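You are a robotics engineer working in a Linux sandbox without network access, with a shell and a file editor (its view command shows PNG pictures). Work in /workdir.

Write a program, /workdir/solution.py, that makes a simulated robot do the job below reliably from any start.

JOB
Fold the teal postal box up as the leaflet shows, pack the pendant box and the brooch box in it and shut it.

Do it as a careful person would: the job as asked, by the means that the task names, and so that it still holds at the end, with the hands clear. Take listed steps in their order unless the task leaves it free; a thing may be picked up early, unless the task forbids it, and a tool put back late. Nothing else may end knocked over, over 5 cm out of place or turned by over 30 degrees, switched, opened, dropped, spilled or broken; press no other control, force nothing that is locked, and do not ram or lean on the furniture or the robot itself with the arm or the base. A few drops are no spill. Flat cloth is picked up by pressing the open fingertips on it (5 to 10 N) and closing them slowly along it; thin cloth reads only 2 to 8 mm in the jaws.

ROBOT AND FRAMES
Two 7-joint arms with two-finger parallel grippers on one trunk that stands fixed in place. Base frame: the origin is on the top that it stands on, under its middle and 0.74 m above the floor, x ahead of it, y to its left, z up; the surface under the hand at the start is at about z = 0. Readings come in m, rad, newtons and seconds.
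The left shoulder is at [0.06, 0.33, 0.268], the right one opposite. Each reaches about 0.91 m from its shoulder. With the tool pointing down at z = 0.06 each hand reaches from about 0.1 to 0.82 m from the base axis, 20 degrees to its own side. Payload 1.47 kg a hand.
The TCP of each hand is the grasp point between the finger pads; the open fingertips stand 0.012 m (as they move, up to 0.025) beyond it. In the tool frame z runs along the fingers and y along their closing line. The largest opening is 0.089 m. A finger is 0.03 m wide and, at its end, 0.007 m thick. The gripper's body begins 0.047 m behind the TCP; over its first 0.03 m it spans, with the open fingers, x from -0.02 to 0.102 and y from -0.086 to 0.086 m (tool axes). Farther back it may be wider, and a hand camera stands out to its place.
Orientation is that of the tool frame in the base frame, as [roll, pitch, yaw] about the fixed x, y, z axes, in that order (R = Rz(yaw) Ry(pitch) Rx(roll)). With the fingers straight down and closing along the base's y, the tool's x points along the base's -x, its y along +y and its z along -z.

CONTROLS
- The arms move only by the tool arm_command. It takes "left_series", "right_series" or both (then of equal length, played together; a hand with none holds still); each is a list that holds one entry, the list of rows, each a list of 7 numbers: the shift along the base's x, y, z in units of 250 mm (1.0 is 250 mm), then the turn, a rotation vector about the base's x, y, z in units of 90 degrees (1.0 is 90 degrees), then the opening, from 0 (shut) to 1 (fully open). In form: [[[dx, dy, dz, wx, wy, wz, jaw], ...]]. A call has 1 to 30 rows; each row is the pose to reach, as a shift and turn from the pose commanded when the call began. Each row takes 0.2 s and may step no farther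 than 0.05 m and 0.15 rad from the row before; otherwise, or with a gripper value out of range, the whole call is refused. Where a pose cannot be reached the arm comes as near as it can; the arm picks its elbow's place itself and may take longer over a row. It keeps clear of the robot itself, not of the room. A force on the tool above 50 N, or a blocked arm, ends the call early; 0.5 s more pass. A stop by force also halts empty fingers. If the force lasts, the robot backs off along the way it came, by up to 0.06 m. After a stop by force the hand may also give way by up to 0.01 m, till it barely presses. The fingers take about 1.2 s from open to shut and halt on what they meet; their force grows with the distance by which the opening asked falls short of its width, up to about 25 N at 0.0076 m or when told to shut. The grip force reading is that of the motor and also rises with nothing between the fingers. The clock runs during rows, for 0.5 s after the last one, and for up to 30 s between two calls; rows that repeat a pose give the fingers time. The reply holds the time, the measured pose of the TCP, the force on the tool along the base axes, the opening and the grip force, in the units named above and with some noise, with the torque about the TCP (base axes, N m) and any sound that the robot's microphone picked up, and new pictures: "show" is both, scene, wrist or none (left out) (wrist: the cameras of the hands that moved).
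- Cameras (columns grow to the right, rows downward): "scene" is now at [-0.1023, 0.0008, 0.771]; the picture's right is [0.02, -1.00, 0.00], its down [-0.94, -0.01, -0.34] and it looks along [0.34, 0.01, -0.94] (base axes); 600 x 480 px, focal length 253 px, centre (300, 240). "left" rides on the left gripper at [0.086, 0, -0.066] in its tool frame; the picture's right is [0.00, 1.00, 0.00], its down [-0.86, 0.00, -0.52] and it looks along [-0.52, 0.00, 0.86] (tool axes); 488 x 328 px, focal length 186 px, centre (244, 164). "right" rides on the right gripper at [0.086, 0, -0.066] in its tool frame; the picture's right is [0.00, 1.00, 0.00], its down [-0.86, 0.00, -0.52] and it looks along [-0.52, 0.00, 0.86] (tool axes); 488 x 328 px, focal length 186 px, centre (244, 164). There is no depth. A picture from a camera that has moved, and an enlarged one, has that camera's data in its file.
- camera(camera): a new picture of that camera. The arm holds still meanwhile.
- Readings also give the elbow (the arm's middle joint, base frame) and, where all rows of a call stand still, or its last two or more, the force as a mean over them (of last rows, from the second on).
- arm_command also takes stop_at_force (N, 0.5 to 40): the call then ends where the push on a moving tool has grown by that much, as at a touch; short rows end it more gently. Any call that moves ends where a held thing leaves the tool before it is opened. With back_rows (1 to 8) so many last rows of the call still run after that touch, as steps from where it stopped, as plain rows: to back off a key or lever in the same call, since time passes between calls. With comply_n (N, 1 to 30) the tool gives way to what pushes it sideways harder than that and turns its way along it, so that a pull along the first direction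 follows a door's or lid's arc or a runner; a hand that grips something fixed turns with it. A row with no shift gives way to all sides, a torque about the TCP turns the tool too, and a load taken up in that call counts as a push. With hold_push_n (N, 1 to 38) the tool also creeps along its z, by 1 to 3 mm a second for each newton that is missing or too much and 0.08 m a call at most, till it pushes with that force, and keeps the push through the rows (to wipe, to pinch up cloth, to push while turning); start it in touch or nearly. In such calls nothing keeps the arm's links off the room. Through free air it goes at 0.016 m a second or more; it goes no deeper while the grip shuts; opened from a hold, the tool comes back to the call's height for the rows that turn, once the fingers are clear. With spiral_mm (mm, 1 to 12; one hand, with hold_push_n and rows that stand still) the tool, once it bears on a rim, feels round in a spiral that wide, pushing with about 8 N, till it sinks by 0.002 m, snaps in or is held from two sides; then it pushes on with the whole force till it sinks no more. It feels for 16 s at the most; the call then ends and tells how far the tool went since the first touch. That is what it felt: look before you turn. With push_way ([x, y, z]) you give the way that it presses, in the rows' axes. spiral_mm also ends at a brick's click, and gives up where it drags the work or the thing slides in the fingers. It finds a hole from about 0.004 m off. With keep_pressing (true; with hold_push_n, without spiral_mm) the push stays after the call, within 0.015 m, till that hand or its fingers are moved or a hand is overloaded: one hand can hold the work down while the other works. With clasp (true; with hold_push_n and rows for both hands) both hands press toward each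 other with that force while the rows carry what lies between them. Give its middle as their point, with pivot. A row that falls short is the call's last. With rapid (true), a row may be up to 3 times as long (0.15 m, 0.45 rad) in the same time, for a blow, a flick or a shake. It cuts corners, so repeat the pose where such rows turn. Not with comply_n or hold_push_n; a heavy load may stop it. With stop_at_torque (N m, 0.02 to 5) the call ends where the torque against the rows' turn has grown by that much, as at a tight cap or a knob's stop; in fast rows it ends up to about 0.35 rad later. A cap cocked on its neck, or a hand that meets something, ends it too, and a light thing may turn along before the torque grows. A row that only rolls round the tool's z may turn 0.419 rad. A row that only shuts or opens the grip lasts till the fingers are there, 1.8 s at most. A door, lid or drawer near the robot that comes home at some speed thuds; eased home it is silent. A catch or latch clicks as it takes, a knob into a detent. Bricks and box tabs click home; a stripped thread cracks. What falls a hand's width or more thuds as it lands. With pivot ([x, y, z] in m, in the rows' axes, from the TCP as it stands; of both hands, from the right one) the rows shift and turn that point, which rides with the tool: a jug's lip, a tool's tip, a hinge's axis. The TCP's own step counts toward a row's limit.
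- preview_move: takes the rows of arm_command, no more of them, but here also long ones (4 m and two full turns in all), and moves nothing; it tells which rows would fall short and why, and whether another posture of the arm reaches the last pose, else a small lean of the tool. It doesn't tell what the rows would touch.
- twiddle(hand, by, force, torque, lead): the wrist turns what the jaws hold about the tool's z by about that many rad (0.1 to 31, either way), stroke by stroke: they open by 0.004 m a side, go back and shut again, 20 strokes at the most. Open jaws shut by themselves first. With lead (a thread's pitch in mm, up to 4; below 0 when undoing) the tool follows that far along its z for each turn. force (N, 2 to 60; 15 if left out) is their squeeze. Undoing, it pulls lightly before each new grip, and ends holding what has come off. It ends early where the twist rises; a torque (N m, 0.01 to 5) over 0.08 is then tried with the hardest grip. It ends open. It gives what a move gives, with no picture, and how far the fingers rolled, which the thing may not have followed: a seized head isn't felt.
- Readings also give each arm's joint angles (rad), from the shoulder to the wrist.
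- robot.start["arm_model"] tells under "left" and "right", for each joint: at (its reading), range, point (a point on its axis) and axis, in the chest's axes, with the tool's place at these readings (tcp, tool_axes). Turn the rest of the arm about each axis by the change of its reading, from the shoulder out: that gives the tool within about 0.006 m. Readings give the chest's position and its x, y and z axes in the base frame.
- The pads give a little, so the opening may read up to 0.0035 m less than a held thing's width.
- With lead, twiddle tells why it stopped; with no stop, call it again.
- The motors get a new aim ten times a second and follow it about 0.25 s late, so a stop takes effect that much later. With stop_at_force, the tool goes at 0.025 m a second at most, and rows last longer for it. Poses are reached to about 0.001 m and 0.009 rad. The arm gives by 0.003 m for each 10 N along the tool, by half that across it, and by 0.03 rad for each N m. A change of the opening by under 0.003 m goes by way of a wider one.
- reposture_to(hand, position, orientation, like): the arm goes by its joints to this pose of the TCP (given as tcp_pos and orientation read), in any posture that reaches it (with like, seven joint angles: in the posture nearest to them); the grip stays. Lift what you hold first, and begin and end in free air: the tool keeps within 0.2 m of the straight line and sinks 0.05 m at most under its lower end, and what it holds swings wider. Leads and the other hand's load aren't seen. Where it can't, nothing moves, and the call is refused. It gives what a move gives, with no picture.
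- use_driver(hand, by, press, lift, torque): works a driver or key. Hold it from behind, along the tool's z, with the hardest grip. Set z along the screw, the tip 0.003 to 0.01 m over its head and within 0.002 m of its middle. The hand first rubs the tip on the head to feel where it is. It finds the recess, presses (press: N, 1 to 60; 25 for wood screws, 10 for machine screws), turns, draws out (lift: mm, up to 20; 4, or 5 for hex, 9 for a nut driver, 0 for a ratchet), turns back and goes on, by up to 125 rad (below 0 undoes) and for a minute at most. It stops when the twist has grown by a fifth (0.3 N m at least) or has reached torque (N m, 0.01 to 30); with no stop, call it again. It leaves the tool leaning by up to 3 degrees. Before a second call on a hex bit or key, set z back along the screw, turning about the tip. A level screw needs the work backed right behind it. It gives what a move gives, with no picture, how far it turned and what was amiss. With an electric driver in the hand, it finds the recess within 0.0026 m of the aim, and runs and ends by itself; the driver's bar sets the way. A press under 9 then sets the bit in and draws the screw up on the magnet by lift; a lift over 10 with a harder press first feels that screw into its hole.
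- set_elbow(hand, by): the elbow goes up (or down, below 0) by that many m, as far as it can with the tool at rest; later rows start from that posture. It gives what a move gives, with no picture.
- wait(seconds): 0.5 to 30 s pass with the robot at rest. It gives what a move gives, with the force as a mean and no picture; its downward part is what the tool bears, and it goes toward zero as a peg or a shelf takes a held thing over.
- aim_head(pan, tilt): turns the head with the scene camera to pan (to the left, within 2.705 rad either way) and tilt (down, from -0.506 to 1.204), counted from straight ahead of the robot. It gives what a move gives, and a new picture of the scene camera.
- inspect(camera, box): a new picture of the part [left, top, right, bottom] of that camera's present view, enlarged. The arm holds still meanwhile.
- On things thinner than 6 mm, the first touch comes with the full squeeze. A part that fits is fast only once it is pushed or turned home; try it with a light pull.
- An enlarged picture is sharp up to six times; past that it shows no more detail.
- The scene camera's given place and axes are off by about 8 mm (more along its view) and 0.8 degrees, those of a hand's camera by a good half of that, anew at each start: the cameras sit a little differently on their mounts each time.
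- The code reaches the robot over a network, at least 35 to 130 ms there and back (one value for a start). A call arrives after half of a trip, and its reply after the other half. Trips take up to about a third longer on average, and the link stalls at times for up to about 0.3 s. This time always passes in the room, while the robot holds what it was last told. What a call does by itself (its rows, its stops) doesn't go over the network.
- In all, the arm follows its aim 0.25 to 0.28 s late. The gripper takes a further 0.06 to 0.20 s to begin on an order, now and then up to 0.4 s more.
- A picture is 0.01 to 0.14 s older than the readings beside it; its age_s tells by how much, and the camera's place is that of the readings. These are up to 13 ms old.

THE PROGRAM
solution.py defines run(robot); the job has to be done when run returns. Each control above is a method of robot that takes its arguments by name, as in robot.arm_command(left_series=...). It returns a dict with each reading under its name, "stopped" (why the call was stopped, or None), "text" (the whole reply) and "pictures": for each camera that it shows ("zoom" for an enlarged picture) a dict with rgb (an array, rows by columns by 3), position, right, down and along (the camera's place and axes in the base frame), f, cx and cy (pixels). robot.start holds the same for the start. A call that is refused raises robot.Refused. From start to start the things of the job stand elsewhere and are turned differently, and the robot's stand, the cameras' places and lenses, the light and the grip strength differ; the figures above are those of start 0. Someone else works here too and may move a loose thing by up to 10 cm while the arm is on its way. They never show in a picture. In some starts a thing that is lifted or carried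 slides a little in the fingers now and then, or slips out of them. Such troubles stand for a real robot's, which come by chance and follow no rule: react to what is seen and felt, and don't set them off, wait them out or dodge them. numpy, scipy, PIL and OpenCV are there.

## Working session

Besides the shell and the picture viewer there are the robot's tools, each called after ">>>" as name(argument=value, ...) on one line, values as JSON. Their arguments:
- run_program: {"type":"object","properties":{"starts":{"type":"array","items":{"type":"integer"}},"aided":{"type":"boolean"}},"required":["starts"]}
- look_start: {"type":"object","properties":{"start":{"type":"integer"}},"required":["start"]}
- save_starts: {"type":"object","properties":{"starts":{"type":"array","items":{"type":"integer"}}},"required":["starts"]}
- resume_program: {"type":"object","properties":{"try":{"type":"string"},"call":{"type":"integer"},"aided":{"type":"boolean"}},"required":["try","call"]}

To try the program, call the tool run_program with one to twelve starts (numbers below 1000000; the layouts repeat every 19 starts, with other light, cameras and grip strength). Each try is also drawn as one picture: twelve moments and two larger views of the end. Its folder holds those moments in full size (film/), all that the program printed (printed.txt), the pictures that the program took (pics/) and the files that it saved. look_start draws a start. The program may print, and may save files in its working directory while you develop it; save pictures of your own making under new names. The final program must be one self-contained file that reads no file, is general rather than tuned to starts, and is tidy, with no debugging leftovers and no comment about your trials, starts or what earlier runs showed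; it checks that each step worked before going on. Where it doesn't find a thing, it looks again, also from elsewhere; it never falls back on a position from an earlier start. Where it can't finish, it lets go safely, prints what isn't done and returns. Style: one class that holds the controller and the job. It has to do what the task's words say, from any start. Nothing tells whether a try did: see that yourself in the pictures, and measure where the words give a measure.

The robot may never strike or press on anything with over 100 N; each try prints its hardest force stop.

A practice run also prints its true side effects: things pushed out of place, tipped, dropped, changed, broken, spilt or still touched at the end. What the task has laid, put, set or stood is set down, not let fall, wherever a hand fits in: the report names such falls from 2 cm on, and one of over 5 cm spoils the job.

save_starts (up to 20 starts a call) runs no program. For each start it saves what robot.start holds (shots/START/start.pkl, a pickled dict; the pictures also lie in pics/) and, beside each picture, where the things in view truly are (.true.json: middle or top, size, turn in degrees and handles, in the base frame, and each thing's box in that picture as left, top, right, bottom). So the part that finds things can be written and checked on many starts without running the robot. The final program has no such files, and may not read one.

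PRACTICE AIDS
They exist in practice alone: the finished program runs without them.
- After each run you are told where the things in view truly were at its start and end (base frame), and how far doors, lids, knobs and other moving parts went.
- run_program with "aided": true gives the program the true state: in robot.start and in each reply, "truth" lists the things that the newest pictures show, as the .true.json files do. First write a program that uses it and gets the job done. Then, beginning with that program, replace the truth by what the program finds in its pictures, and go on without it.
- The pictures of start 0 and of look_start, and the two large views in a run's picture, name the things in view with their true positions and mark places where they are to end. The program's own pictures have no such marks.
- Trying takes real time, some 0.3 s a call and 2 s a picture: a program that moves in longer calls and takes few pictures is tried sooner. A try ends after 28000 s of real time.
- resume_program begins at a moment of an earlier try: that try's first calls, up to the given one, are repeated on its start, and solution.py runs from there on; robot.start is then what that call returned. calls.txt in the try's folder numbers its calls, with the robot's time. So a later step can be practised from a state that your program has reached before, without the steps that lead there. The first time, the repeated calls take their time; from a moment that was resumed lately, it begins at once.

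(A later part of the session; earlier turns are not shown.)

```bash
cd /workdir && cp old/final_089.py solution.py && cat src/i_job.py
```

```text
    # Looking

    def views(self, cameras=('scene', *HANDS)):
        return [self.see(camera) for camera in cameras]

    def head_view(self, pan):
        return self.see('scene', self.call('aim_head', pan=pan, tilt=1.2)['pictures']['scene'])

    def look(self, thing=BOX, shapes=(), **cameras):
        """Bring a thing's pose up to date, if need be by searching from elsewhere.

        Gives how far it is from where it was thought to be; no end far if the arms had to move.
        """
        thought = self.poses[thing]
        if self.find(thing, self.views(**cameras), shapes):
            return np.inf if thought is None else pose_distance(thought, self.poses[thing])
        for skip in range(0, 10, 2):
            self.rest(skip)
            views = [self.head_view(pan) for pan in ((0.6, -0.6, 0.0) if skip else (0.0,))]
            if self.find(thing, views + self.views(HANDS), shapes):
                return np.inf
        raise Setback(f'the {thing} is not to be seen')

    def box_has_moved(self):
        """Look at the box with the arms as they are; whether it is seen to be elsewhere."""
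        thought = self.pose
        return self.find(BOX, self.views()) and pose_distance(thought, self.pose) > 8

    def survey(self):
        """Find the table, the walls, the leaflet and the things; gives the views taken."""
        pictures = [self.robot.start['pictures']['scene'],
                    self.call('aim_head', pan=0.0, tilt=1.2)['pictures']['scene']]
        for _ in range(2):
            views = [self.see('scene', picture) for picture in pictures]
            self.find_table(views)
        fits = [self.refine(BOX, views, pose) for pose in self.guesses(BOX, views)]
        if fits:
            self.refine(BOX, views, max(fits, key=QUALITY).pose, cameras=['scene'])
        self.find(BOX, views)
        if self.find_leaflet(views) < 0.3:
            views += [self.head_view(pan) for pan in (2.2, 1.0, -2.2, -1.0, 0.0)]
            self.find_leaflet(views)
        for item in ITEMS:
            self.find(item, views)
        self.rest()
        if self.pose is None:
            self.look()
        return views

    def calibrate(self, overview):
        """Learn how the cameras sit on their mounts, from views of the blank from all sides."""
        for _ in range(3):
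            mounts, views = dict(self.mounts), [self.see('scene')]
            for hand, (side, height) in itertools.product(HANDS, ((0, 80), (120, 240), (240, 140))):
                options = [Option(None, [way((u, v, height), tool(side + aside), OPEN)], None)
                           for u, v in ((0, 50), (0, 130), (0, -30), (80, 50), (-80, 50))
                           for aside in (0, 35, -35)]
                task = Task('view', options, [self.folds], False)
                plan = self.rate(task, self.pose[None], 30, [hand])[1][0]
                if plan and self.approach(plan.postures, plan.balls):
                    views.append(self.see(hand))
            self.rest()
            views = [self.masked(view, BOX) for view in (*views, self.see('scene'))]
            fit = self.refine(BOX, views, self.pose, cameras=list(self.mounts),
                              reaches=(24, 12, 8, 5, 3, 2))
            if fit.quality > 0.7:
                self.note(BOX, fit.pose)
                self.find_table([*overview, views[-1]])
                self.find_leaflet([*overview, views[-1]])
                return
            self.mounts = mounts
            self.look()
        raise Setback('the cameras do not agree on where the blank is')

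    # Moving the small boxes

    @staticmethod
    def item_grips(item, lean, lengthwise, off_middle):
        """Ways to take a small box, with the width that each one grips."""
        width = ITEMS[item][lengthwise]
        return [(way((*(off_middle - lean / 5) * ray(camera + behind), 4 + 15 * sin(lean)),
                     tool(camera, camera + behind, lean), min(width + 24, OPEN)), width)
                for camera in np.array([90, 270]) - 90 * lengthwise
                for behind in ((0, 180) if lean else (0,))]

    @staticmethod
    def errand(grip, poses, heights, base):
        """The way from above a small box, through its poses, to above where it is set down."""
        return [lifted(placed(grip, pose), height) for pose, height in zip(
            (poses[0], poses[0], *poses, poses[-1], poses[-1]), (95, 0, *heights, base, 95))]

    def carry_heights(self, item, poses):
        """How high a small box must be held to clear the other things, and no higher."""
        things = np.concatenate([self.surface(thing, pose)[::2]
                                 for thing, pose in self.poses.items()
                                 if thing != item and pose is not None])
        heights = np.full(poses.shape[:-1], 165)
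        for level in (100, 50, 46, 20, 5):
            higher = cKDTree(np.r_[things[things[:, 2] > level, :2], [(1e4, 0)]])
            heights[higher.query(poses[..., :2])[0] > 85] = level + 5
        return heights

    def errands(self, item, kinds, spots, bearings, costs, base):
        """Plans, the best first, to take a small box to one of some spots."""
        start, ignore = self.poses[item], [item, *self.contents()]
        shares = np.linspace(0, 1, 20)[:, None, None]
        for kind, style in itertools.product(kinds, STYLES):
            found = []
            for hand, (grip, width) in itertools.product(HANDS, self.item_grips(item, *kind)):
                pick = [placed(point, start[None]) for point in (lifted(grip, 95), grip)]
                if self.track(hand, pick, style, ignore)[2].min() < 5:
                    continue
                changes = wrap(bearings - np.degrees(np.arctan2(*pick[0].axes[0, 1::-1, 0])))
                changes = [change for change in (*changes, *changes - 360 * np.sign(changes))
                           if abs(change) < (100 if len(bearings) > 2 else 290)]
                cases = np.array(list(itertools.product(range(len(spots)), changes,
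                                                        (0, 90, -90, 180, -180))))
                which = cases[:, 0].astype(int)
                shift = np.c_[spots[which] - start[:2], cases[:, 1]]
                aside = shift[:, [1, 0, 2]] * [1, -1, 0] * cases[:, 2:]
                poses = start + shares * shift + np.sin(np.pi * shares) * aside / (
                    np.linalg.norm(shift[:, :2], axis=1, keepdims=True) + 1)
                heights = self.carry_heights(item, poses)
                first, balls, room = self.track(hand, self.errand(grip, poses, heights, base),
                                                style, ignore)
                swept = np.array([self.box_room(self.rim(item), some, ITEMS) for some in poses])
                room = np.min([room.min(1), self.box_gap(balls, 55).min(1),
                               swept.min(0) + np.maximum(8 - swept[0], 0)], 0)
                score = (costs[which] + np.linalg.norm(np.diff(poses, axis=0), axis=2).sum(0)
                         + 8 * heights.mean(0) - 25 * np.minimum(room, 20) + 1e6 * (room < 5))
                i = score.argmin()
                if room[i] >= 5:
                    found.append(Errand(score[i], hand, first[i], balls[i], grip, width,
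                                        poses[:, i]))
            yield from sorted(found, key=lambda errand: errand.score)[:2]

    def transfer(self, item, kinds, spots, bearings, costs, base=0):
        """Take a small box to one of some spots, low over the table; whether a hand can."""
        for _ in range(5):
            for errand in self.errands(item, kinds, spots, bearings, costs, base):
                if self.approach({errand.hand: errand.posture}, errand.balls):
                    break
            else:
                return False
            hand, poses = errand.hand, errand.poses
            self.set_jaws(hand, errand.grip.opening)
            if self.look(item, cameras=[hand]) < 15:
                break
        else:
            raise Setback(f'the {item} does not stay in its place')
        poses = poses + np.linspace(pose_change(poses[0], self.poses[item]), 0, len(poses))
        grip = placed(errand.grip, poses[0])
        try:
            self.move(hand, [lifted(grip, 95)])
            self.move(hand, [grip], 5, rest=1, stop_at_force=15)
            self.pinch(hand, errand.width)
            if not self.convey(item, errand, poses, base):
                self.convey(item, errand, poses[::-1], 0)
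                raise Setback(f'the place for the {item} has changed')
        finally:
            self.set_jaws(hand, min(self.measured(hand).opening + 8, OPEN))
            self.rise(hand, 100)
            self.set_jaws(hand, OPEN)
            self.look(item, cameras=[hand])
        return True

    def convey(self, item, errand, poses, base):
        """Carry a gripped small box through poses and set it down; whether its place is free."""
        hand, heights = errand.hand, self.carry_heights(item, poses)
        path = self.errand(errand.grip._replace(opening=0), poses, heights, base)
        self.move(hand, path[2:-2], 25, 6, holding=True)
        self.note(item, poses[-1])
        self.pinch(hand, errand.width)
        if base and self.box_has_moved():
            return False
        try:
            self.move(hand, [lifted(path[-2], 10)], 5, holding=True, stop_at_force=10)
        except Setback:
            self.aim[hand] = self.aim[hand]._replace(opening=0)
            self.move(hand, path[-3:-2], 10)
            self.find(BOX, self.views())
            return False
        self.move(hand, path[-2:-1], 3, rest=2, holding=True)
        return True

    def draw_out(self, item):
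        """Press on a small box that no hand can grip, and drag it to where it has more room."""
        start, half = self.poses[item], np.divide(ITEMS[item], (2, 2, 1))
        pulls = 90 * np.c_[ray(BEARINGS), 0 * BEARINGS]
        box = cKDTree(self.surface(BOX, self.pose)[:, :2])
        space = np.minimum(self.box_room(self.rim(item), start + pulls, [item]),
                           box.query((start + pulls)[:, :2])[0] + 20)
        spots = list(itertools.product((0, -1, 1), (0, -1, 1), [1])) * (half - (12, 12, 0))
        presses = [touching(spot, UP, tool(camera, camera + behind, lean), 8)
                   for lean in (0, 20, 35, 50) for spot in place(spots, start)
                   for camera in range(0, 360, 30) for behind in (0, 180)]
        tips, axes, _ = map(np.array, zip(*presses))
        for pull, hand, style in itertools.product(pulls[np.argsort(-space)[:3]], HANDS, STYLES):
            path = [Way(tips + share * pull - back * axes[..., 2], axes, 8)
                    for share, back in ((0, 80), (0, 0), (0.5, 0), (1, 0), (1, 80))]
            first, balls, room = self.track(hand, path, style, [item])
            room = np.minimum(room.min(1), 15)
            for i in np.argsort(-room, kind='stable')[:3]:
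                if room[i] > 2 and self.approach({hand: first[i]}, balls[i]):
                    return self.drag(item, hand, [Way(point.tip[i], axes[i], 8) for point in path])

    def drag(self, item, hand, path):
        try:
            self.move(hand, path[:1], rest=2)
            self.move(hand, [lifted(path[1], 3)], 5, stop_at_force=10)
            press = {'hold_push_n': 8, 'push_way': [0, 0, -1]}
            self.move(hand, path[1:2], rest=3, **press)
            self.move(hand, path[2:4], 8, **press)
        finally:
            now = self.measured(hand)
            self.move(hand, [Way(now.tip - 80 * now.axes[:, 2], now.axes, 30)], 15)
            self.look(item)

    def free_spots(self, item):
        """Spots with room for a small box, and which of them each hand reaches with ease."""
        poses = np.array(list(itertools.product(range(100, 760, 50), range(-700, 750, 50), [0.0])))
        ring = np.array([(*65 * ray(angle), 5) for angle in range(0, 360, 45)])
        box = cKDTree(self.surface(BOX, self.pose)[:, :2])
        poses = poses[(self.box_room(ring, poses, [item]) > 10) & (box.query(poses[:, :2])[0] > 90)]
        reached = []
        for hand in HANDS:
            rooms = [self.track(hand, [placed(way((0, 0, z), tool(camera), 76), poses)
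                                       for z in (100, 4)], STYLES[0], [item])[2].min(1)
                     for camera in (0, 90, 180, 270)]
            far = np.linalg.norm(poses[:, :2] - self.arms[hand]['points'][0, :2], axis=1)
            reached.append((np.sort(rooms, 0)[-2] > 20) & (far < 680))
        return poses[:, :2], np.array(reached)

    def deliver(self, item, kinds, goals, *details):
        """Transfer a small box; where no hand can, by way of a spot that is easier to reach."""
        if self.transfer(item, kinds, goals, *details):
            return
        spots, reached = self.free_spots(item)
        hands = reached.sum(0) * (np.linalg.norm(spots - self.poses[item][:2], axis=1) > 40)
        spots = spots[hands >= hands.max(initial=1)]
        costs = 2 * cKDTree(goals).query(spots)[0]
        best = np.argsort(costs)[:25]
        if not (len(best) and self.transfer(item, GRIPS, spots[best], BEARINGS, costs[best])
                and self.transfer(item, kinds, goals, *details)):
            raise Setback(f'no hand can take the {item} where it is to go')

    def clear_away(self, item):
        """Set a small box aside, out of the space that the folding needs."""
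        def remoteness(spots):
            return np.linalg.norm(spots[..., None, :2] - [self.pose[:2], (260, 0)], axis=-1).min(-1)

        self.look(item, cameras=['scene'])
        spots, reached = self.free_spots(item)
        enough = min(380, remoteness(spots[reached.any(0)]).max() - 60)
        if remoteness(self.poses[item]) < enough:
            costs = 5 * np.maximum(480 - remoteness(spots), 0)
            order = np.argsort(costs + np.linalg.norm(spots - self.poses[item][:2], axis=1))
            best = np.concatenate([order[(mine & (remoteness(spots) > enough + 10))[order]][:15]
                                   for mine in reached])
            self.deliver(item, GRIPS, spots[best], BEARINGS, costs[best])

    def clear_table(self):
        """Set the small boxes aside, with a few tries; the job may also do without."""
        for item in ITEMS:
            for _ in range(4 * (item not in self.contents())):
                try:
                    self.clear_away(item)
                    break
                except Setback as setback:
                    print(f'  setback: {setback}')

    def pack_task(self, item, u, shape):
        paths = [[way((u, 0, z), tool(camera), 60) for z in (self.hover(shape), 7)]
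                 for camera in (0, 180)]
        options = [Option(None, path, partial(self.pack, item, u)) for path in paths]
        packed = self.contents()
        done = item in packed and (len(packed) == len(ITEMS) or abs(
            local(self.poses[item], self.pose)[0] - u) < 9)
        return Task(f'pack the {item}', options, [shape], done)

    def pack(self, item, u, *_):
        upright = GRIPS[:1 if item == 'pendant box' else 2]
        self.deliver(item, upright, place(np.array([(u, 0, 0)]), self.pose)[:, :2],
                     self.pose[2] + np.array([0, 180]), np.zeros(1), CARD)

    # Moving the postal box

    def shift(self, stages):
        """Slide the box to a place where the hands can do the next tasks."""
        self.bad_places.append(self.pose)
        view = self.see('scene')
        for item in set(ITEMS) - set(self.contents()):
            self.check_on(item, view)
        poses, grips, graph = self.carry_map()
        count, flat = len(poses), grips[0][1].tip[2] <= CARD
        here = pose_distance(poses, self.pose).argmin()
        target = self.best_place(stages, poses, dijkstra(graph, False, here)[:count])
        if target is None:
            self.forget_setbacks()
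            self.clear_table()
            raise Setback('there is no place where the next step can be done')
        costs, onward = dijkstra(graph, False, target, return_predecessors=True)
        idle = 0
        while pose_distance(self.pose, poses[target]) > (12 if flat else 7) and idle < 3:
            before = self.pose
            detours = np.tile(pose_distance(poses, self.pose), len(grips))
            scores = np.where(detours < 45, 3 * detours + costs[count:], np.inf)
            for node in count + np.argsort(scores)[:min(np.isfinite(scores).sum(), 60)]:
                (hand, grip), leg = grips[node // count - 1], []
                while node >= count:
                    leg.append(poses[node % count])
                    node = onward[node]
                if self.carry(hand, grip, np.array(leg[len(leg) > 1:]), flat):
                    break
            else:
                raise Setback('the box cannot be carried on from here')
            if flat and self.next_task(stages[0], 7):
                return
            idle += 0.2 + (pose_distance(before, self.pose) < 10)

    def carry(self, hand, grip, leg, flat):
        """Slide the box through poses, as far as one grip allows; whether it allows any."""
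        distance = pose_distance(self.pose, leg)
        if distance[-1] < 5:
            return False
        if flat:
            # Pressed card slips under the fingers, so it is drawn in short pulls that overshoot.
            leg = leg[:max(np.cumprod(distance < 130).sum(), 1)]
            more = pose_change(self.pose, leg[-1]) * min(0.7, 25 / (distance[len(leg) - 1] + 1))
            leg = np.r_[leg, leg[-1:] + more]
        ends = [placed(point, self.pose[None]) for point in (raised(grip, self.hover()), grip)]
        first, balls, room = self.track(hand, ends + [placed(grip, pose[None]) for pose in leg],
                                        STYLES[0], self.contents())
        _, above, exits = self.track(hand, [placed(raised(grip, self.hover()), leg)], STYLES[0],
                                     self.contents())
        if room[0, :3].min() < 4:
            return False
        leg = leg[:max(np.cumprod((room[0, 2:] > 4) & (exits[:, 0] > 4)).sum(), 1)]
        if not self.approach({hand: first[0]}, np.r_[balls[0, :len(leg) + 2], above[len(leg) - 1]]):
            return False
        if self.look() > 12:
            return True
        try:
            self.go(hand, [raised(grip, self.hover()), lifted(grip, 8 if flat else 45)])
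            if flat:
                self.go(hand, [lifted(grip, -1)], 5)
                self.move(hand, [self.aim[hand]], rest=3, hold_push_n=12)
                self.move(hand, [placed(grip, pose) for pose in leg], 12, 4, hold_push_n=12)
            else:
                self.go(hand, [lifted(grip, 1)], 5, stop_at_force=12)
                self.pinch(hand, CARD)
                shut = lifted(grip, 1)._replace(opening=0)
                self.move(hand, [placed(shut, pose) for pose in leg], 16, 5, rest=1, holding=True)
                self.set_jaws(hand, grip.opening)
            self.note(BOX, self.pose + pose_change(self.pose, leg[-1]) * (0.6 if flat else 1))
        finally:
            self.rise(hand, self.hover())
            self.look()
        return True

    # The job

    def steps(self):
        """The leaflet's steps and the packing, in order, each a stage of tasks in any order."""
        return {
            'stand the sides up': [partial(self.side_task, name) for name in SIDE],
            'turn the ears in': [partial(self.ear_task, name, end, 79)
                                 for name in SIDE for end in ('front', 'back')],
            'square the sides': [partial(self.straighten_task, name) for name in SIDE],
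            'raise the front wall': [self.curl_task],
            'lock the inner wall': [self.lock_task],
            'square the back ears': [partial(self.ear_task, name, 'back', 84) for name in SIDE],
            'raise the back wall': [self.back_wall_task],
            'fold the wings and the flap': [*(partial(self.wing_task, name) for name in SIDE),
                                            self.flap_task],
            'set the body down': [self.lower_task],
            'pack the small boxes': [partial(self.pack_task, item, u)
                                     for item, u in zip(ITEMS, (-30, 44))],
            'shut the lid': [self.shut_task]}

    def perform(self, task, plan):
        print(f'{task.name} with the {plan.hand} hand')
        if not self.approach(plan.postures, plan.balls):
            self.barred[plan.hand].append(plan.postures[plan.hand])
            raise Setback('the arms find no way past each other')
        if self.look() > 12:
            return
        self.tries[task.name] += 1
        try:
            plan.option.act(plan.hand, plan.option.hold)
        finally:
            self.rise(plan.hand, plan.option.path[-1].tip[2])
            if plan.option.hold:
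                self.rise(OTHER[plan.hand], plan.option.hold[0].tip[2])
            self.look(BOX, task.shapes)

    def forget_setbacks(self):
        self.barred, self.bad_places = {hand: [] for hand in HANDS}, []

    def open_tasks(self, stage):
        return [task for task in (build(dict(self.folds)) for build in stage) if not task.done]

    def next_task(self, stage, least=5):
        """An open task that can be done where the box stands, with its plan."""
        for task in sorted(self.open_tasks(stage), key=lambda task: self.tries[task.name] // 2):
            (room,), (plan,) = self.rate(task, self.pose[None], 20)
            if room > least:
                return task, plan
        return None

    def work_through(self, stages):
        """Do the first stage's tasks, each till it is seen to be done.

        One that keeps failing is tried in another posture, and then with the box elsewhere.
        """
        self.forget_setbacks()
        self.tries, here = Counter(), Counter()
        for _ in range(10 + 3 * len(stages[0])):
            if not self.open_tasks(stages[0]):
                return
            try:
                task, plan = self.next_task(stages[0]) or (None, None)
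                if task is None or here[task.name] >= 4:
                    here.clear()
                    self.shift(stages)
                    continue
                here[task.name] += 1
                if here[task.name] > 1:
                    self.barred[plan.hand].append(plan.postures[plan.hand])
                self.perform(task, plan)
            except Setback as setback:
                print(f'  setback: {setback}')
        if tasks := self.open_tasks(stages[0]):
            raise Setback('could not ' + ' and '.join(task.name for task in tasks))

    def withdraw(self):
        """Let go of whatever is held, and take the hands clear of the work."""
        for hand in HANDS:
            if self.measured(hand).tip[2] < 90:
                self.rise(hand, 100)
        with suppress(Setback):
            self.rest()

    def run(self):
        steps = self.steps()
        try:
            self.calibrate(self.survey())
            self.clear_table()
            for name in list(steps):
                self.work_through(list(steps.values()))
                del steps[name]
            print('The postal box is folded, packed and shut.')
        except Exception as trouble:  # whatever went wrong, the hands must still withdraw
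            print(f'Stopped: {trouble}.\nNot done: {", ".join(steps)}.')
        self.withdraw()


def run(robot):
    BoxFolder(robot).run()
```

```bash
cd /workdir && cat src/a_head.py src/b_class.py src/c_arms.py
```

```text
"""Fold the teal postal box, pack the pendant box and the brooch box in it and shut it.

Lengths are in mm and angles in degrees; only joint angles are in rad. The box frame has its
origin under the middle of the box's floor, with u to the right, v toward the lid and z up. A
pose on the table is (x, y, yaw). A way point gives the middle between the fingertips, the
tool's axes and the opening.
"""
import itertools
import re
from collections import Counter, namedtuple
from contextlib import suppress
from functools import partial
from operator import attrgetter

import cv2
import numpy as np
from scipy import ndimage, optimize, sparse
from scipy.sparse.csgraph import dijkstra
from scipy.spatial import cKDTree
from scipy.spatial.transform import Rotation

HANDS = ('left', 'right')
OTHER = {'left': 'right', 'right': 'left'}
SIDE = {'left': -1, 'right': 1}
OPEN = 89.0
UP = np.array([0.0, 0.0, 1.0])

TABLE = (1200, 800)
LEAFLET = (420, 193, 265, 134)  # width, depth, height, run of the sloping sheet
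DRAWINGS = [(-101, 50, 70), (101, 50, 70),  # on the sheet: across, up and half the width
            *itertools.product((-148, -49, 49, 148), (143, 230), [50])]
ITEMS = {'pendant box': (52, 78, 18), 'brooch box': (50, 50, 18)}
CARD = 3.0
MAST_SLANT = -0.275
SHYNESS = 10  # the robot refuses to swing an arm closer than this to the other
SLOTS = -20  # a hand that presses on the floor ahead of this v may catch in the tabs' slots
BOX = 'postal box'
STYLES = ((0, 0), (0.7, 0), (-0.7, 0))

# Grips on a small box, the best first: the lean, whether lengthwise, and how far off its middle
GRIPS = ((0, 0, 0), (0, 1, 0), (25, 0, 0), (25, 1, 5), (25, 0, 18), (40, 0, 10), (40, 1, 5))
BEARINGS = np.arange(0, 360, 45)

# The creases that the inner wall's tabs hold fast
LOCKED = {'front wall': 89.5, 'wall top': 83, 'inner wall': 96.5,
          **{f'{name} {part}': 89.5 for name in SIDE for part in ('side', 'front ear')}}

Way = namedtuple('Way', 'tip axes opening')
Panel = namedtuple('Panel', 'parent hinge outward outline')
Solid = namedtuple('Solid', 'planes cut edges rim points')
View = namedtuple('View', 'camera position axes f centre shape colours hidden')
Option = namedtuple('Option', 'hold path act')
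Task = namedtuple('Task', 'name options shapes done')
Fit = namedtuple('Fit', 'quality pose shape')
Errand = namedtuple('Errand', 'score hand posture balls grip width poses')
Plan = namedtuple('Plan', 'option hand postures balls')
QUALITY = attrgetter('quality')


def cos(angle):
    return np.cos(np.radians(angle))


def sin(angle):
    return np.sin(np.radians(angle))


def ray(angle):
    return np.stack([cos(angle), sin(angle)], -1)


def turn(vector):
    """The rotation matrix of a rotation vector in degrees."""
    return Rotation.from_rotvec(np.radians(vector)).as_matrix()


def turn_between(first, second):
    """The rotation vector, in degrees, that takes the first axes to the second."""
    return np.degrees(Rotation.from_matrix(second @ np.swapaxes(first, -1, -2)).as_rotvec())


def spin(yaw):
    return turn(np.multiply.outer(yaw, UP))


def wrap(angle, period=360):
    return (angle + period / 2) % period - period / 2


def tool(camera, toward=0, lean=0):
    """Tool axes: fingers down, the hand camera at a bearing, the top leaning toward another."""
    return turn(lean * np.r_[ray(toward + 90), 0]) @ spin(camera) @ np.diag([1.0, -1.0, -1.0])


def way(point, axes, opening, corner=(0, 0)):
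    """The way point that puts a corner (tool x, y) of the fingertips' plane on a point."""
    return Way(np.asarray(point, float) - axes[:, :2] @ corner, axes, opening)


def touching(point, normal, axes, opening):
    """The way point at which the fingertips touch a face at a point."""
    corners = np.array([(x, y * (opening / 2 + 6.5)) for x in (-15, 15) for y in (-1, 1)])
    heights = corners @ (normal @ axes[:, :2])
    weights = np.exp((heights.min() - heights) / 0.3)
    return way(point, axes, opening, weights @ corners / weights.sum())


def raised(point, height):
    return point._replace(tip=point.tip * [1, 1, 0] + height * UP)


def shifted(point, shift):
    return point._replace(tip=point.tip + shift)


def lifted(point, height):
    return shifted(point, np.multiply.outer(height, UP))


def place(points, pose):
    """Points of a thing in the base frame, for one pose or an array of them."""
    pose = np.asarray(pose, float)
    return points @ np.swapaxes(spin(pose[..., 2]), -1, -2) + (pose * [1, 1, 0])[..., None, :]


def local(points, pose):
    return (points - [pose[0], pose[1], 0]) @ spin(pose[2])


def placed(point, pose):
    return Way(place(point.tip[None], pose)[..., 0, :], spin(pose[..., 2]) @ point.axes,
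               point.opening)


def between(first, second, share):
    return Way(first.tip + share * (second.tip - first.tip),
               turn(share * turn_between(first.axes, second.axes)) @ first.axes,
               first.opening + share * (second.opening - first.opening))


def spaced(path, step, swing):
    """A path with way points put in, so that none is over a step or a swing from the last."""
    points = [path[0]]
    for first, second in zip(path, path[1:]):
        count = int(max(np.linalg.norm(second.tip - first.tip) / step,
                        np.linalg.norm(turn_between(first.axes, second.axes)) / swing) - 1e-6) + 1
        points += [between(first, second, (i + 1) / count) for i in range(count)]
    return points


def pose_change(first, second):
    return np.concatenate([(second - first)[..., :2], wrap(second - first)[..., 2:]], -1)


def pose_distance(first, second):
    return np.linalg.norm(pose_change(first, second) * [1, 1, 3], axis=-1)


def finger_reach(opening):
    """How far the fingertips stand beyond the TCP; they swing on 55 mm links."""
    return np.sqrt(55 ** 2 - (opening / 2 - 9.035) ** 2) - 30.04


def block_distance(points, middle, half):
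    beyond = np.abs(points - middle) - half
    return np.linalg.norm(np.maximum(beyond, 0), axis=-1) + np.minimum(beyond.max(-1), 0)


def gap(first, second):
    """The least gap between two sets of balls (x, y, z, radius)."""
    first, second = np.float32(first), np.swapaxes(np.float32(second), -1, -2)
    one, two = first[..., :3], second[..., :3, :]
    squares = (one ** 2).sum(-1, keepdims=True) - 2 * one @ two + (two ** 2).sum(-2, keepdims=True)
    return ((np.sqrt(np.abs(squares)) - second[..., 3:, :]).min(-1) - first[..., 3]).min(-1)


def thinned(points, cell):
    """One of the points from each cell of a grid, the outermost."""
    points = points[np.argsort(-np.linalg.norm(points, axis=1))]
    return points[np.sort(np.unique(points // cell, axis=0, return_index=True)[1])]


def batches(count, size=500):
    """Slices of a long array, each short enough to be worked on in little memory."""
    return [slice(first, first + size) for first in range(0, count, size)]


def as_balls(points):
    return np.concatenate([points, np.zeros_like(points[..., :1])], -1)


def blank():
    """The panels of the flat blank, each with the crease that joins it to its parent."""
    def mirrored(half):
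        return half + [(-u, v) for u, v in half[::-1]]

    panels = {
        'floor': Panel(None, (0, 64), 270, mirrored([(86.5, -64), (86.5, 64)])),
        'front wall': Panel('floor', (0, -64), 270, mirrored([(87.5, -64), (87.5, -109.2)])),
        'wall top': Panel('front wall', (0, -109.2), 270,
                          mirrored([(86, -109.2), (86, -115.7)])),
        'inner wall': Panel('wall top', (0, -115.7), 270,
                            mirrored([(83.5, -115.7), (81, -158.5)])),
        'back wall': Panel('floor', (0, 64), 90, mirrored([(86, 64), (86, 109.3)])),
        'lid': Panel('back wall', (0, 109.3), 90, mirrored([(82, 109.3), (82, 227)])),
        'flap': Panel('lid', (0, 227), 90, mirrored([(76, 227), (65.5, 264)]))}
    for name, s in SIDE.items():
        side, outward = f'{name} side', 90 - 90 * s
        panels[side] = Panel('floor', (86.5 * s, 0), outward, [
            (u * s, v) for u, v in [(86.5, -61), (131, -61), (131, 61), (86.5, 61)]])
        for ear, t, tip in (('front', -1, 119), ('back', 1, 113)):
            panels[f'{name} {ear} ear'] = Panel(side, (109 * s, 61 * t), 180 - 90 * t, [
                (u * s, v * t) for u, v in
                [(89.5, 61), (129.5, 61), (129.5, tip - 20), (120.5, tip), (89.5, tip)]])
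        panels[f'{name} wing'] = Panel('lid', (82 * s, 181), outward, [
            (u * s, v) for u, v in
            [(82, 115), (94, 120), (104, 130), (118.5, 156), (118.5, 206), (82, 220)]])
    return panels


def solid(outline, height, creases=()):
    """A convex prism: its planes, which of them show cut card, and samples of its shape."""
    corners = np.array(outline, float)
    planes, cut, edges, rim = [(0, 0, 1, height), (0, 0, -1, 0)], [False, False], [], []
    for first, second in zip(corners, np.roll(corners, -1, 0)):
        length = np.linalg.norm(second - first)
        along = (second - first) / length
        normal = np.array([along[1], -along[0]])
        normal *= np.sign(normal @ (first - corners.mean(0)))
        planes.append((*normal, 0, normal @ first))
        cut.append(bool(creases) and not any(
            np.abs((np.array([first, second]) - hinge) @ ray(outward)).max() < 0.1
            for hinge, outward in creases))
        count = int(length / 4) + 1
        edges += [(*(first + along * length * (i + 0.5) / count), z, *along, 0)
                  for i in range(count) for z in (0, height)]
        rim += [(*point, height)
                for point in np.linspace(first, second, int(length / 40) + 1, endpoint=False)]
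    low, high = corners.min(0), corners.max(0)
    grid = np.array(list(itertools.product(
        *(np.linspace(a + 1, b - 1, int((b - a) / 18) + 2) for a, b in zip(low, high)), [height])))
    planes = np.array(planes, float)
    inside = (grid @ planes[:, :3].T <= planes[:, 3]).all(1)
    return Solid(planes, np.array(cut), np.array(edges), np.array(rim), grid[inside])


PANELS = blank()
SOLIDS = {name: solid(panel.outline, CARD, [(other.hinge, other.outward)
                                            for other in PANELS.values()
                                            if other is panel or other.parent == name])
          for name, panel in PANELS.items()}
SOLIDS.update({name: solid([(a / 2, b / 2), (-a / 2, b / 2), (-a / 2, -b / 2), (a / 2, -b / 2)], c)
               for name, (a, b, c) in ITEMS.items()})


class Setback(Exception):
    """A step didn't go as planned."""


class BoxFolder:
    """The controller of both arms, and the job."""

    def __init__(self, robot):
        self.robot = robot
        self.reading = robot.start
        self.arms = {hand: self.read_arm(hand) for hand in HANDS}
        self.aim = {hand: self.measured(hand) for hand in HANDS}
        self.mounts = {camera: np.zeros(6) for camera in ('scene', *HANDS)}
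        self.greys = {}
        self.table = np.array([100.0, 0.0, 90.0])
        self.edge_heights = np.zeros(4)
        self.leaflet = None
        self.poses = dict.fromkeys([BOX, *ITEMS])
        self.folds = dict.fromkeys([*PANELS, 'reared'], 0.0)
        self.barred = {hand: [] for hand in HANDS}
        self.bad_places = []
        self.tries = Counter()
        self.clicks = 0
        self.stops = {hand: self.free_postures(hand) for hand in HANDS}

    @property
    def pose(self):
        return self.poses[BOX]

    def joints(self, hand):
        return np.array([self.reading[f'{hand}_joint angles']])

    def measured(self, hand):
        axes = Rotation.from_euler('xyz', self.reading[f'{hand}_orientation']).as_matrix()
        opening = np.clip(self.reading[f'{hand}_gripper_width'] * 1000, 0, OPEN)
        tcp = np.array(self.reading[f'{hand}_tcp_pos']) * 1000
        return Way(tcp + axes[:, 2] * finger_reach(opening), axes, opening)

    def tip(self, hand):
        return local(self.measured(hand).tip, self.pose)

    def force(self, hand):
        return self.reading[f'{hand}_force'] @ spin(self.pose[2])

    # Arms and clearances

    def read_arm(self, hand):
        model, chest = self.robot.start['arm_model'][hand], self.robot.start['chest position']
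        points = (np.array(model['point']) + chest) * 1000
        axes = np.array(model['axis'])
        axes /= np.linalg.norm(axes, axis=1, keepdims=True)
        twists = np.zeros((7, 4, 4))
        twists[:, :3, :3] = np.cross(np.eye(3), axes[:, None])
        twists[:, :3, 3] = np.cross(points, axes)
        end = np.eye(4)
        end[:3, :3] = Rotation.from_matrix(np.transpose(model['tool_axes'])).as_matrix()
        end[:3, 3] = (np.array(model['tcp']) + chest) * 1000
        return {'points': points, 'axes': axes, 'twists': twists, 'end': end,
                'at': np.array(model['at']), 'range': np.array(model['range'])}

    def links(self, hand, joints):
        """Points and directions of the joints' axes, the TCP and the tool's axes."""
        arm, frame, points, axes = self.arms[hand], np.eye(4), [], []
        for i, twist in enumerate(arm['twists']):
            angle = (joints[:, i] - arm['at'][i])[:, None, None]
            frame = frame @ (np.eye(4) + np.sin(angle) * twist
                             + (1 - np.cos(angle)) * (twist @ twist))
            points.append(frame[:, :3, :3] @ arm['points'][i] + frame[:, :3, 3])
            axes.append(frame[:, :3, :3] @ arm['axes'][i])
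        frame = frame @ arm['end']
        return np.stack(points, 1), np.stack(axes, 1), frame[:, :3, 3], frame[:, :3, :3]

    @staticmethod
    def jacobian(points, axes, tcp):
        """How fast each joint shifts (in m) and turns (in rad) the tool."""
        return np.concatenate([np.cross(axes, tcp[:, None] - points) / 1000, axes], 2)

    def follow(self, hand, joints, point, rounds=3, free=np.ones(7)):
        """Joint angles at a way point, by least joint motion, as the robot itself moves."""
        tcp = point.tip - point.axes[..., 2] * finger_reach(point.opening)
        for done in range(rounds + 1):
            points, axes, at, now = self.links(hand, joints)
            miss = np.c_[(tcp - at) / 1000, np.radians(turn_between(now, point.axes))]
            if done == rounds or np.abs(miss).max() < 3e-4:
                break
            rates = self.jacobian(points, axes, at) * free[:, None]
            square = np.swapaxes(rates, 1, 2) @ rates + 1e-5 * np.eye(6)
            step = (rates @ np.linalg.solve(square, miss[..., None]))[..., 0]
            joints = joints + step * np.minimum(1, 0.4 / np.abs(step).max(1, keepdims=True))
        return joints, np.abs(miss).max(1) < 4e-3

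    def posture(self, hand, point, style=(0, 0)):
        """Joint angles at a way point; style is the elbow's swivel and the forearm's roll."""
        tip, axes = np.reshape(point.tip, (-1, 3)), np.reshape(point.axes, (-1, 3, 3))
        out = tip - 270 * axes[:, :, 2] - self.arms[hand]['points'][0]
        bearing = np.arctan2(out[:, 1], out[:, 0])
        far = np.hypot(out[:, 0], out[:, 1])
        joints = np.zeros((len(tip), 7))
        joints[:, 0] = SIDE[hand] * bearing - style[0]
        joints[:, 1] = np.interp(far, (200, 700), (-0.4, 0.8))
        joints[:, 2], joints[:, 4] = style
        joints[:, 3] = np.interp(far, (200, 700), (2.9, 1.4))
        joints[:, 5] = np.interp(far, (200, 700), (0.6, 1.0))
        camera = np.arctan2(axes[:, 1, 0], axes[:, 0, 0])
        joints[:, 6] = SIDE[hand] * (bearing - camera) + style[1]
        joints, found = self.follow(hand, joints, Way(tip, axes, point.opening), 12,
                                    np.arange(7) != 2)
        joints[:, ::2] = wrap(joints[:, ::2], 2 * np.pi)
        return joints, found

    def joint_room(self, hand, joints):
        """What is left, in rad, before a joint limit or a stretched, singular or barred posture."""
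        low, high = self.arms[hand]['range'].T
        room = np.minimum(joints - low, high - joints)
        room[:, 3] = 2 * np.minimum(room[:, 3], joints[:, 3] - 0.82)
        rates = self.jacobian(*self.links(hand, joints)[:3])
        weakest = np.sqrt(np.abs(np.linalg.eigvalsh(np.swapaxes(rates, 1, 2) @ rates)[:, 0]))
        return np.min([room.min(1), 5 * (weakest - 0.015),
                       *(np.abs(joints - barred).max(1) - 0.15 for barred in self.barred[hand])], 0)

    @staticmethod
    def hand_balls(point):
        """Balls that fill the gripper; the first four are the fingers."""
        half, back = point.opening / 2, finger_reach(point.opening)
        balls = [(0, s * (half + 4), -z, 15) for z in (12, 34) for s in (-1, 1)]
        balls += [(0, s * (half + 24), -54, 18) for s in (-1, 1)]
        balls += [(0, s * (half / 2 + 32), -back - 55, 20) for s in (-1, 1)]
        balls += [(x, y, z - back, r) for x, y, z, r in (
            (1, -24, -73, 28), (1, 24, -73, 28), (1, -22, -102, 30), (1, 22, -102, 30),
            (0, 0, -132, 42), (0, 0, -172, 42), (0, 0, -212, 43), (0, 0, -254, 44),
            (-42, 0, -93, 21), (-42, 0, -110, 21), (88, 0, -83, 27), (54, 0, -108, 20))]
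        balls = np.array(balls, float)
        middles = balls[:, :3] @ np.swapaxes(point.axes, -1, -2) + point.tip[..., None, :]
        return np.concatenate([middles, balls[:, 3:] + 0 * middles[..., :1]], -1)

    @staticmethod
    def arm_balls(hand, points, axes):
        """Seventeen balls that fill the arm; the first five are its foot and shoulder."""
        shoulder, upper, elbow, wrist = (points[:, i] for i in (1, 2, 3, 4))
        hump, along = -SIDE[hand] * axes, SIDE[hand] * axes[:, 4]
        balls = [(shoulder - UP * z, r) for z, r in ((245, 62), (170, 52), (90, 54), (0, 58))]
        balls += [(shoulder - 85 * hump[:, 1], 56),
                  (0.7 * shoulder + 0.3 * upper - 75 * hump[:, 1], 58),
                  (0.5 * shoulder + 0.5 * upper - 25 * hump[:, 1], 58),
                  (0.2 * shoulder + 0.8 * upper, 52), (elbow, 56), (elbow + 75 * hump[:, 3], 60),
                  (wrist - 270 * along + 35 * hump[:, 3], 58)]
        balls += [(wrist - d * along, 46) for d in (210, 160, 110)]
        balls += [(wrist - 60 * along + 35 * hump[:, 5], 44), (wrist + 55 * hump[:, 5], 42),
                  (wrist, 42)]
        return np.stack([np.c_[middle, np.full(len(points), r)] for middle, r in balls], 1)

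    def balls(self, hand, joints, opening):
        """Balls that fill an arm and its gripper, for each set of joint angles."""
        points, axes, tcp, now = self.links(hand, joints)
        point = Way(tcp + now[..., 2] * finger_reach(opening), now, opening)
        return np.concatenate([self.arm_balls(hand, points, axes), self.hand_balls(point)], 1)

    def balls_now(self, hand):
        return self.balls(hand, self.joints(hand), self.measured(hand).opening)[0]

    def leaflet_distance(self, points):
        width, depth, height, run = LEAFLET
        a, b, z = np.moveaxis(local(points, self.leaflet), -1, 0)
        front = (z * run - b * height) / np.hypot(run, height)
        beyond = np.stack([np.abs(a) - width / 2, np.max([front, b - depth, z - height], 0)])
        return np.linalg.norm(np.maximum(beyond, 0), axis=0) + np.minimum(beyond.max(0), 0)

    def beyond_edges(self, points):
        """How far points lie beyond the table's four edges."""
        a, b, _ = np.moveaxis(local(points, self.table), -1, 0)
        return np.stack([a, b, -a, -b], -1) - np.tile(TABLE, 2) / 2

    def room(self, balls, ignore=()):
        """The gap between balls and the walls, the leaflet, the mast and the small boxes."""
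        points = balls[..., :3]
        x, y, z = np.moveaxis(points, -1, 0)
        over_edges = np.maximum(-self.beyond_edges(points), z[..., None] - self.edge_heights)
        mast = np.min([np.hypot(x - MAST_SLANT * np.maximum(z - 120, 0), y) - 22,
                       np.maximum(np.hypot(x, y) - 52, z - 100),
                       block_distance(points, (-20, 0, 105), (92, 26, 17))], 0)
        flat = z + balls[..., 3] < CARD + 1  # flat card slides under the mast's foot
        distances = [over_edges.min(-1) - 8, np.where(flat, np.inf, mast)]
        if self.leaflet is not None:
            distances.append(self.leaflet_distance(points) - 6)
        distances += [block_distance(local(points, self.poses[item]), 0, np.divide(size, (2, 2, 1)))
                      for item, size in ITEMS.items()
                      if item not in ignore and self.poses[item] is not None]
        return (np.min(distances, 0) - balls[..., 3]).min(-1)

    def foot(self, hand):
        return np.array([(*self.arms[hand]['points'][0, :2], z, r)
                         for z, r in ((5, 68), (60, 54), (120, 52), (180, 54), (268, 58))])

    def clearance(self, hand, balls, ignore=()):
        """The gap between an arm and all that stands still, but for the postal box."""
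        wrist_down, fingers, palm = balls[..., 14:, :], balls[..., 17:21, :], balls[..., 21:, :]
        foot = self.foot(OTHER[hand])
        return np.min([self.room(balls[..., 4:, :], ignore),
                       gap(wrist_down, balls[..., :7, :]) - 12,
                       gap(balls[..., 7:, :], foot) - 8, gap(fingers, foot) - 36,
                       gap(palm, foot) - 22, (palm[..., 2] - palm[..., 3]).min(-1) + 15], 0)

    def box_gap(self, balls, above=0):
        """The gap between a wrist or gripper and those parts of the postal box above a height."""
        points, balls = self.surface(BOX, self.pose), balls[..., 14:, :]
        parts = cKDTree(points[points[:, 2] > above])
        return (parts.query(balls[..., :3], distance_upper_bound=100)[0] - balls[..., 3]).min(-1)

    def box_room(self, points, poses, ignore=()):
        """The gap between points of a box and all else, the table's rim included."""
        balls = as_balls(place(points, poses))
        lying = np.where(points[:, 2] < 8, -self.beyond_edges(balls[..., :3]).max(-1), np.inf)
        feet = np.r_[self.foot('left'), self.foot('right')]
        return np.min([self.room(balls, [*ignore, *self.contents()]), gap(balls, feet),
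                       lying.min(-1)], 0)
```

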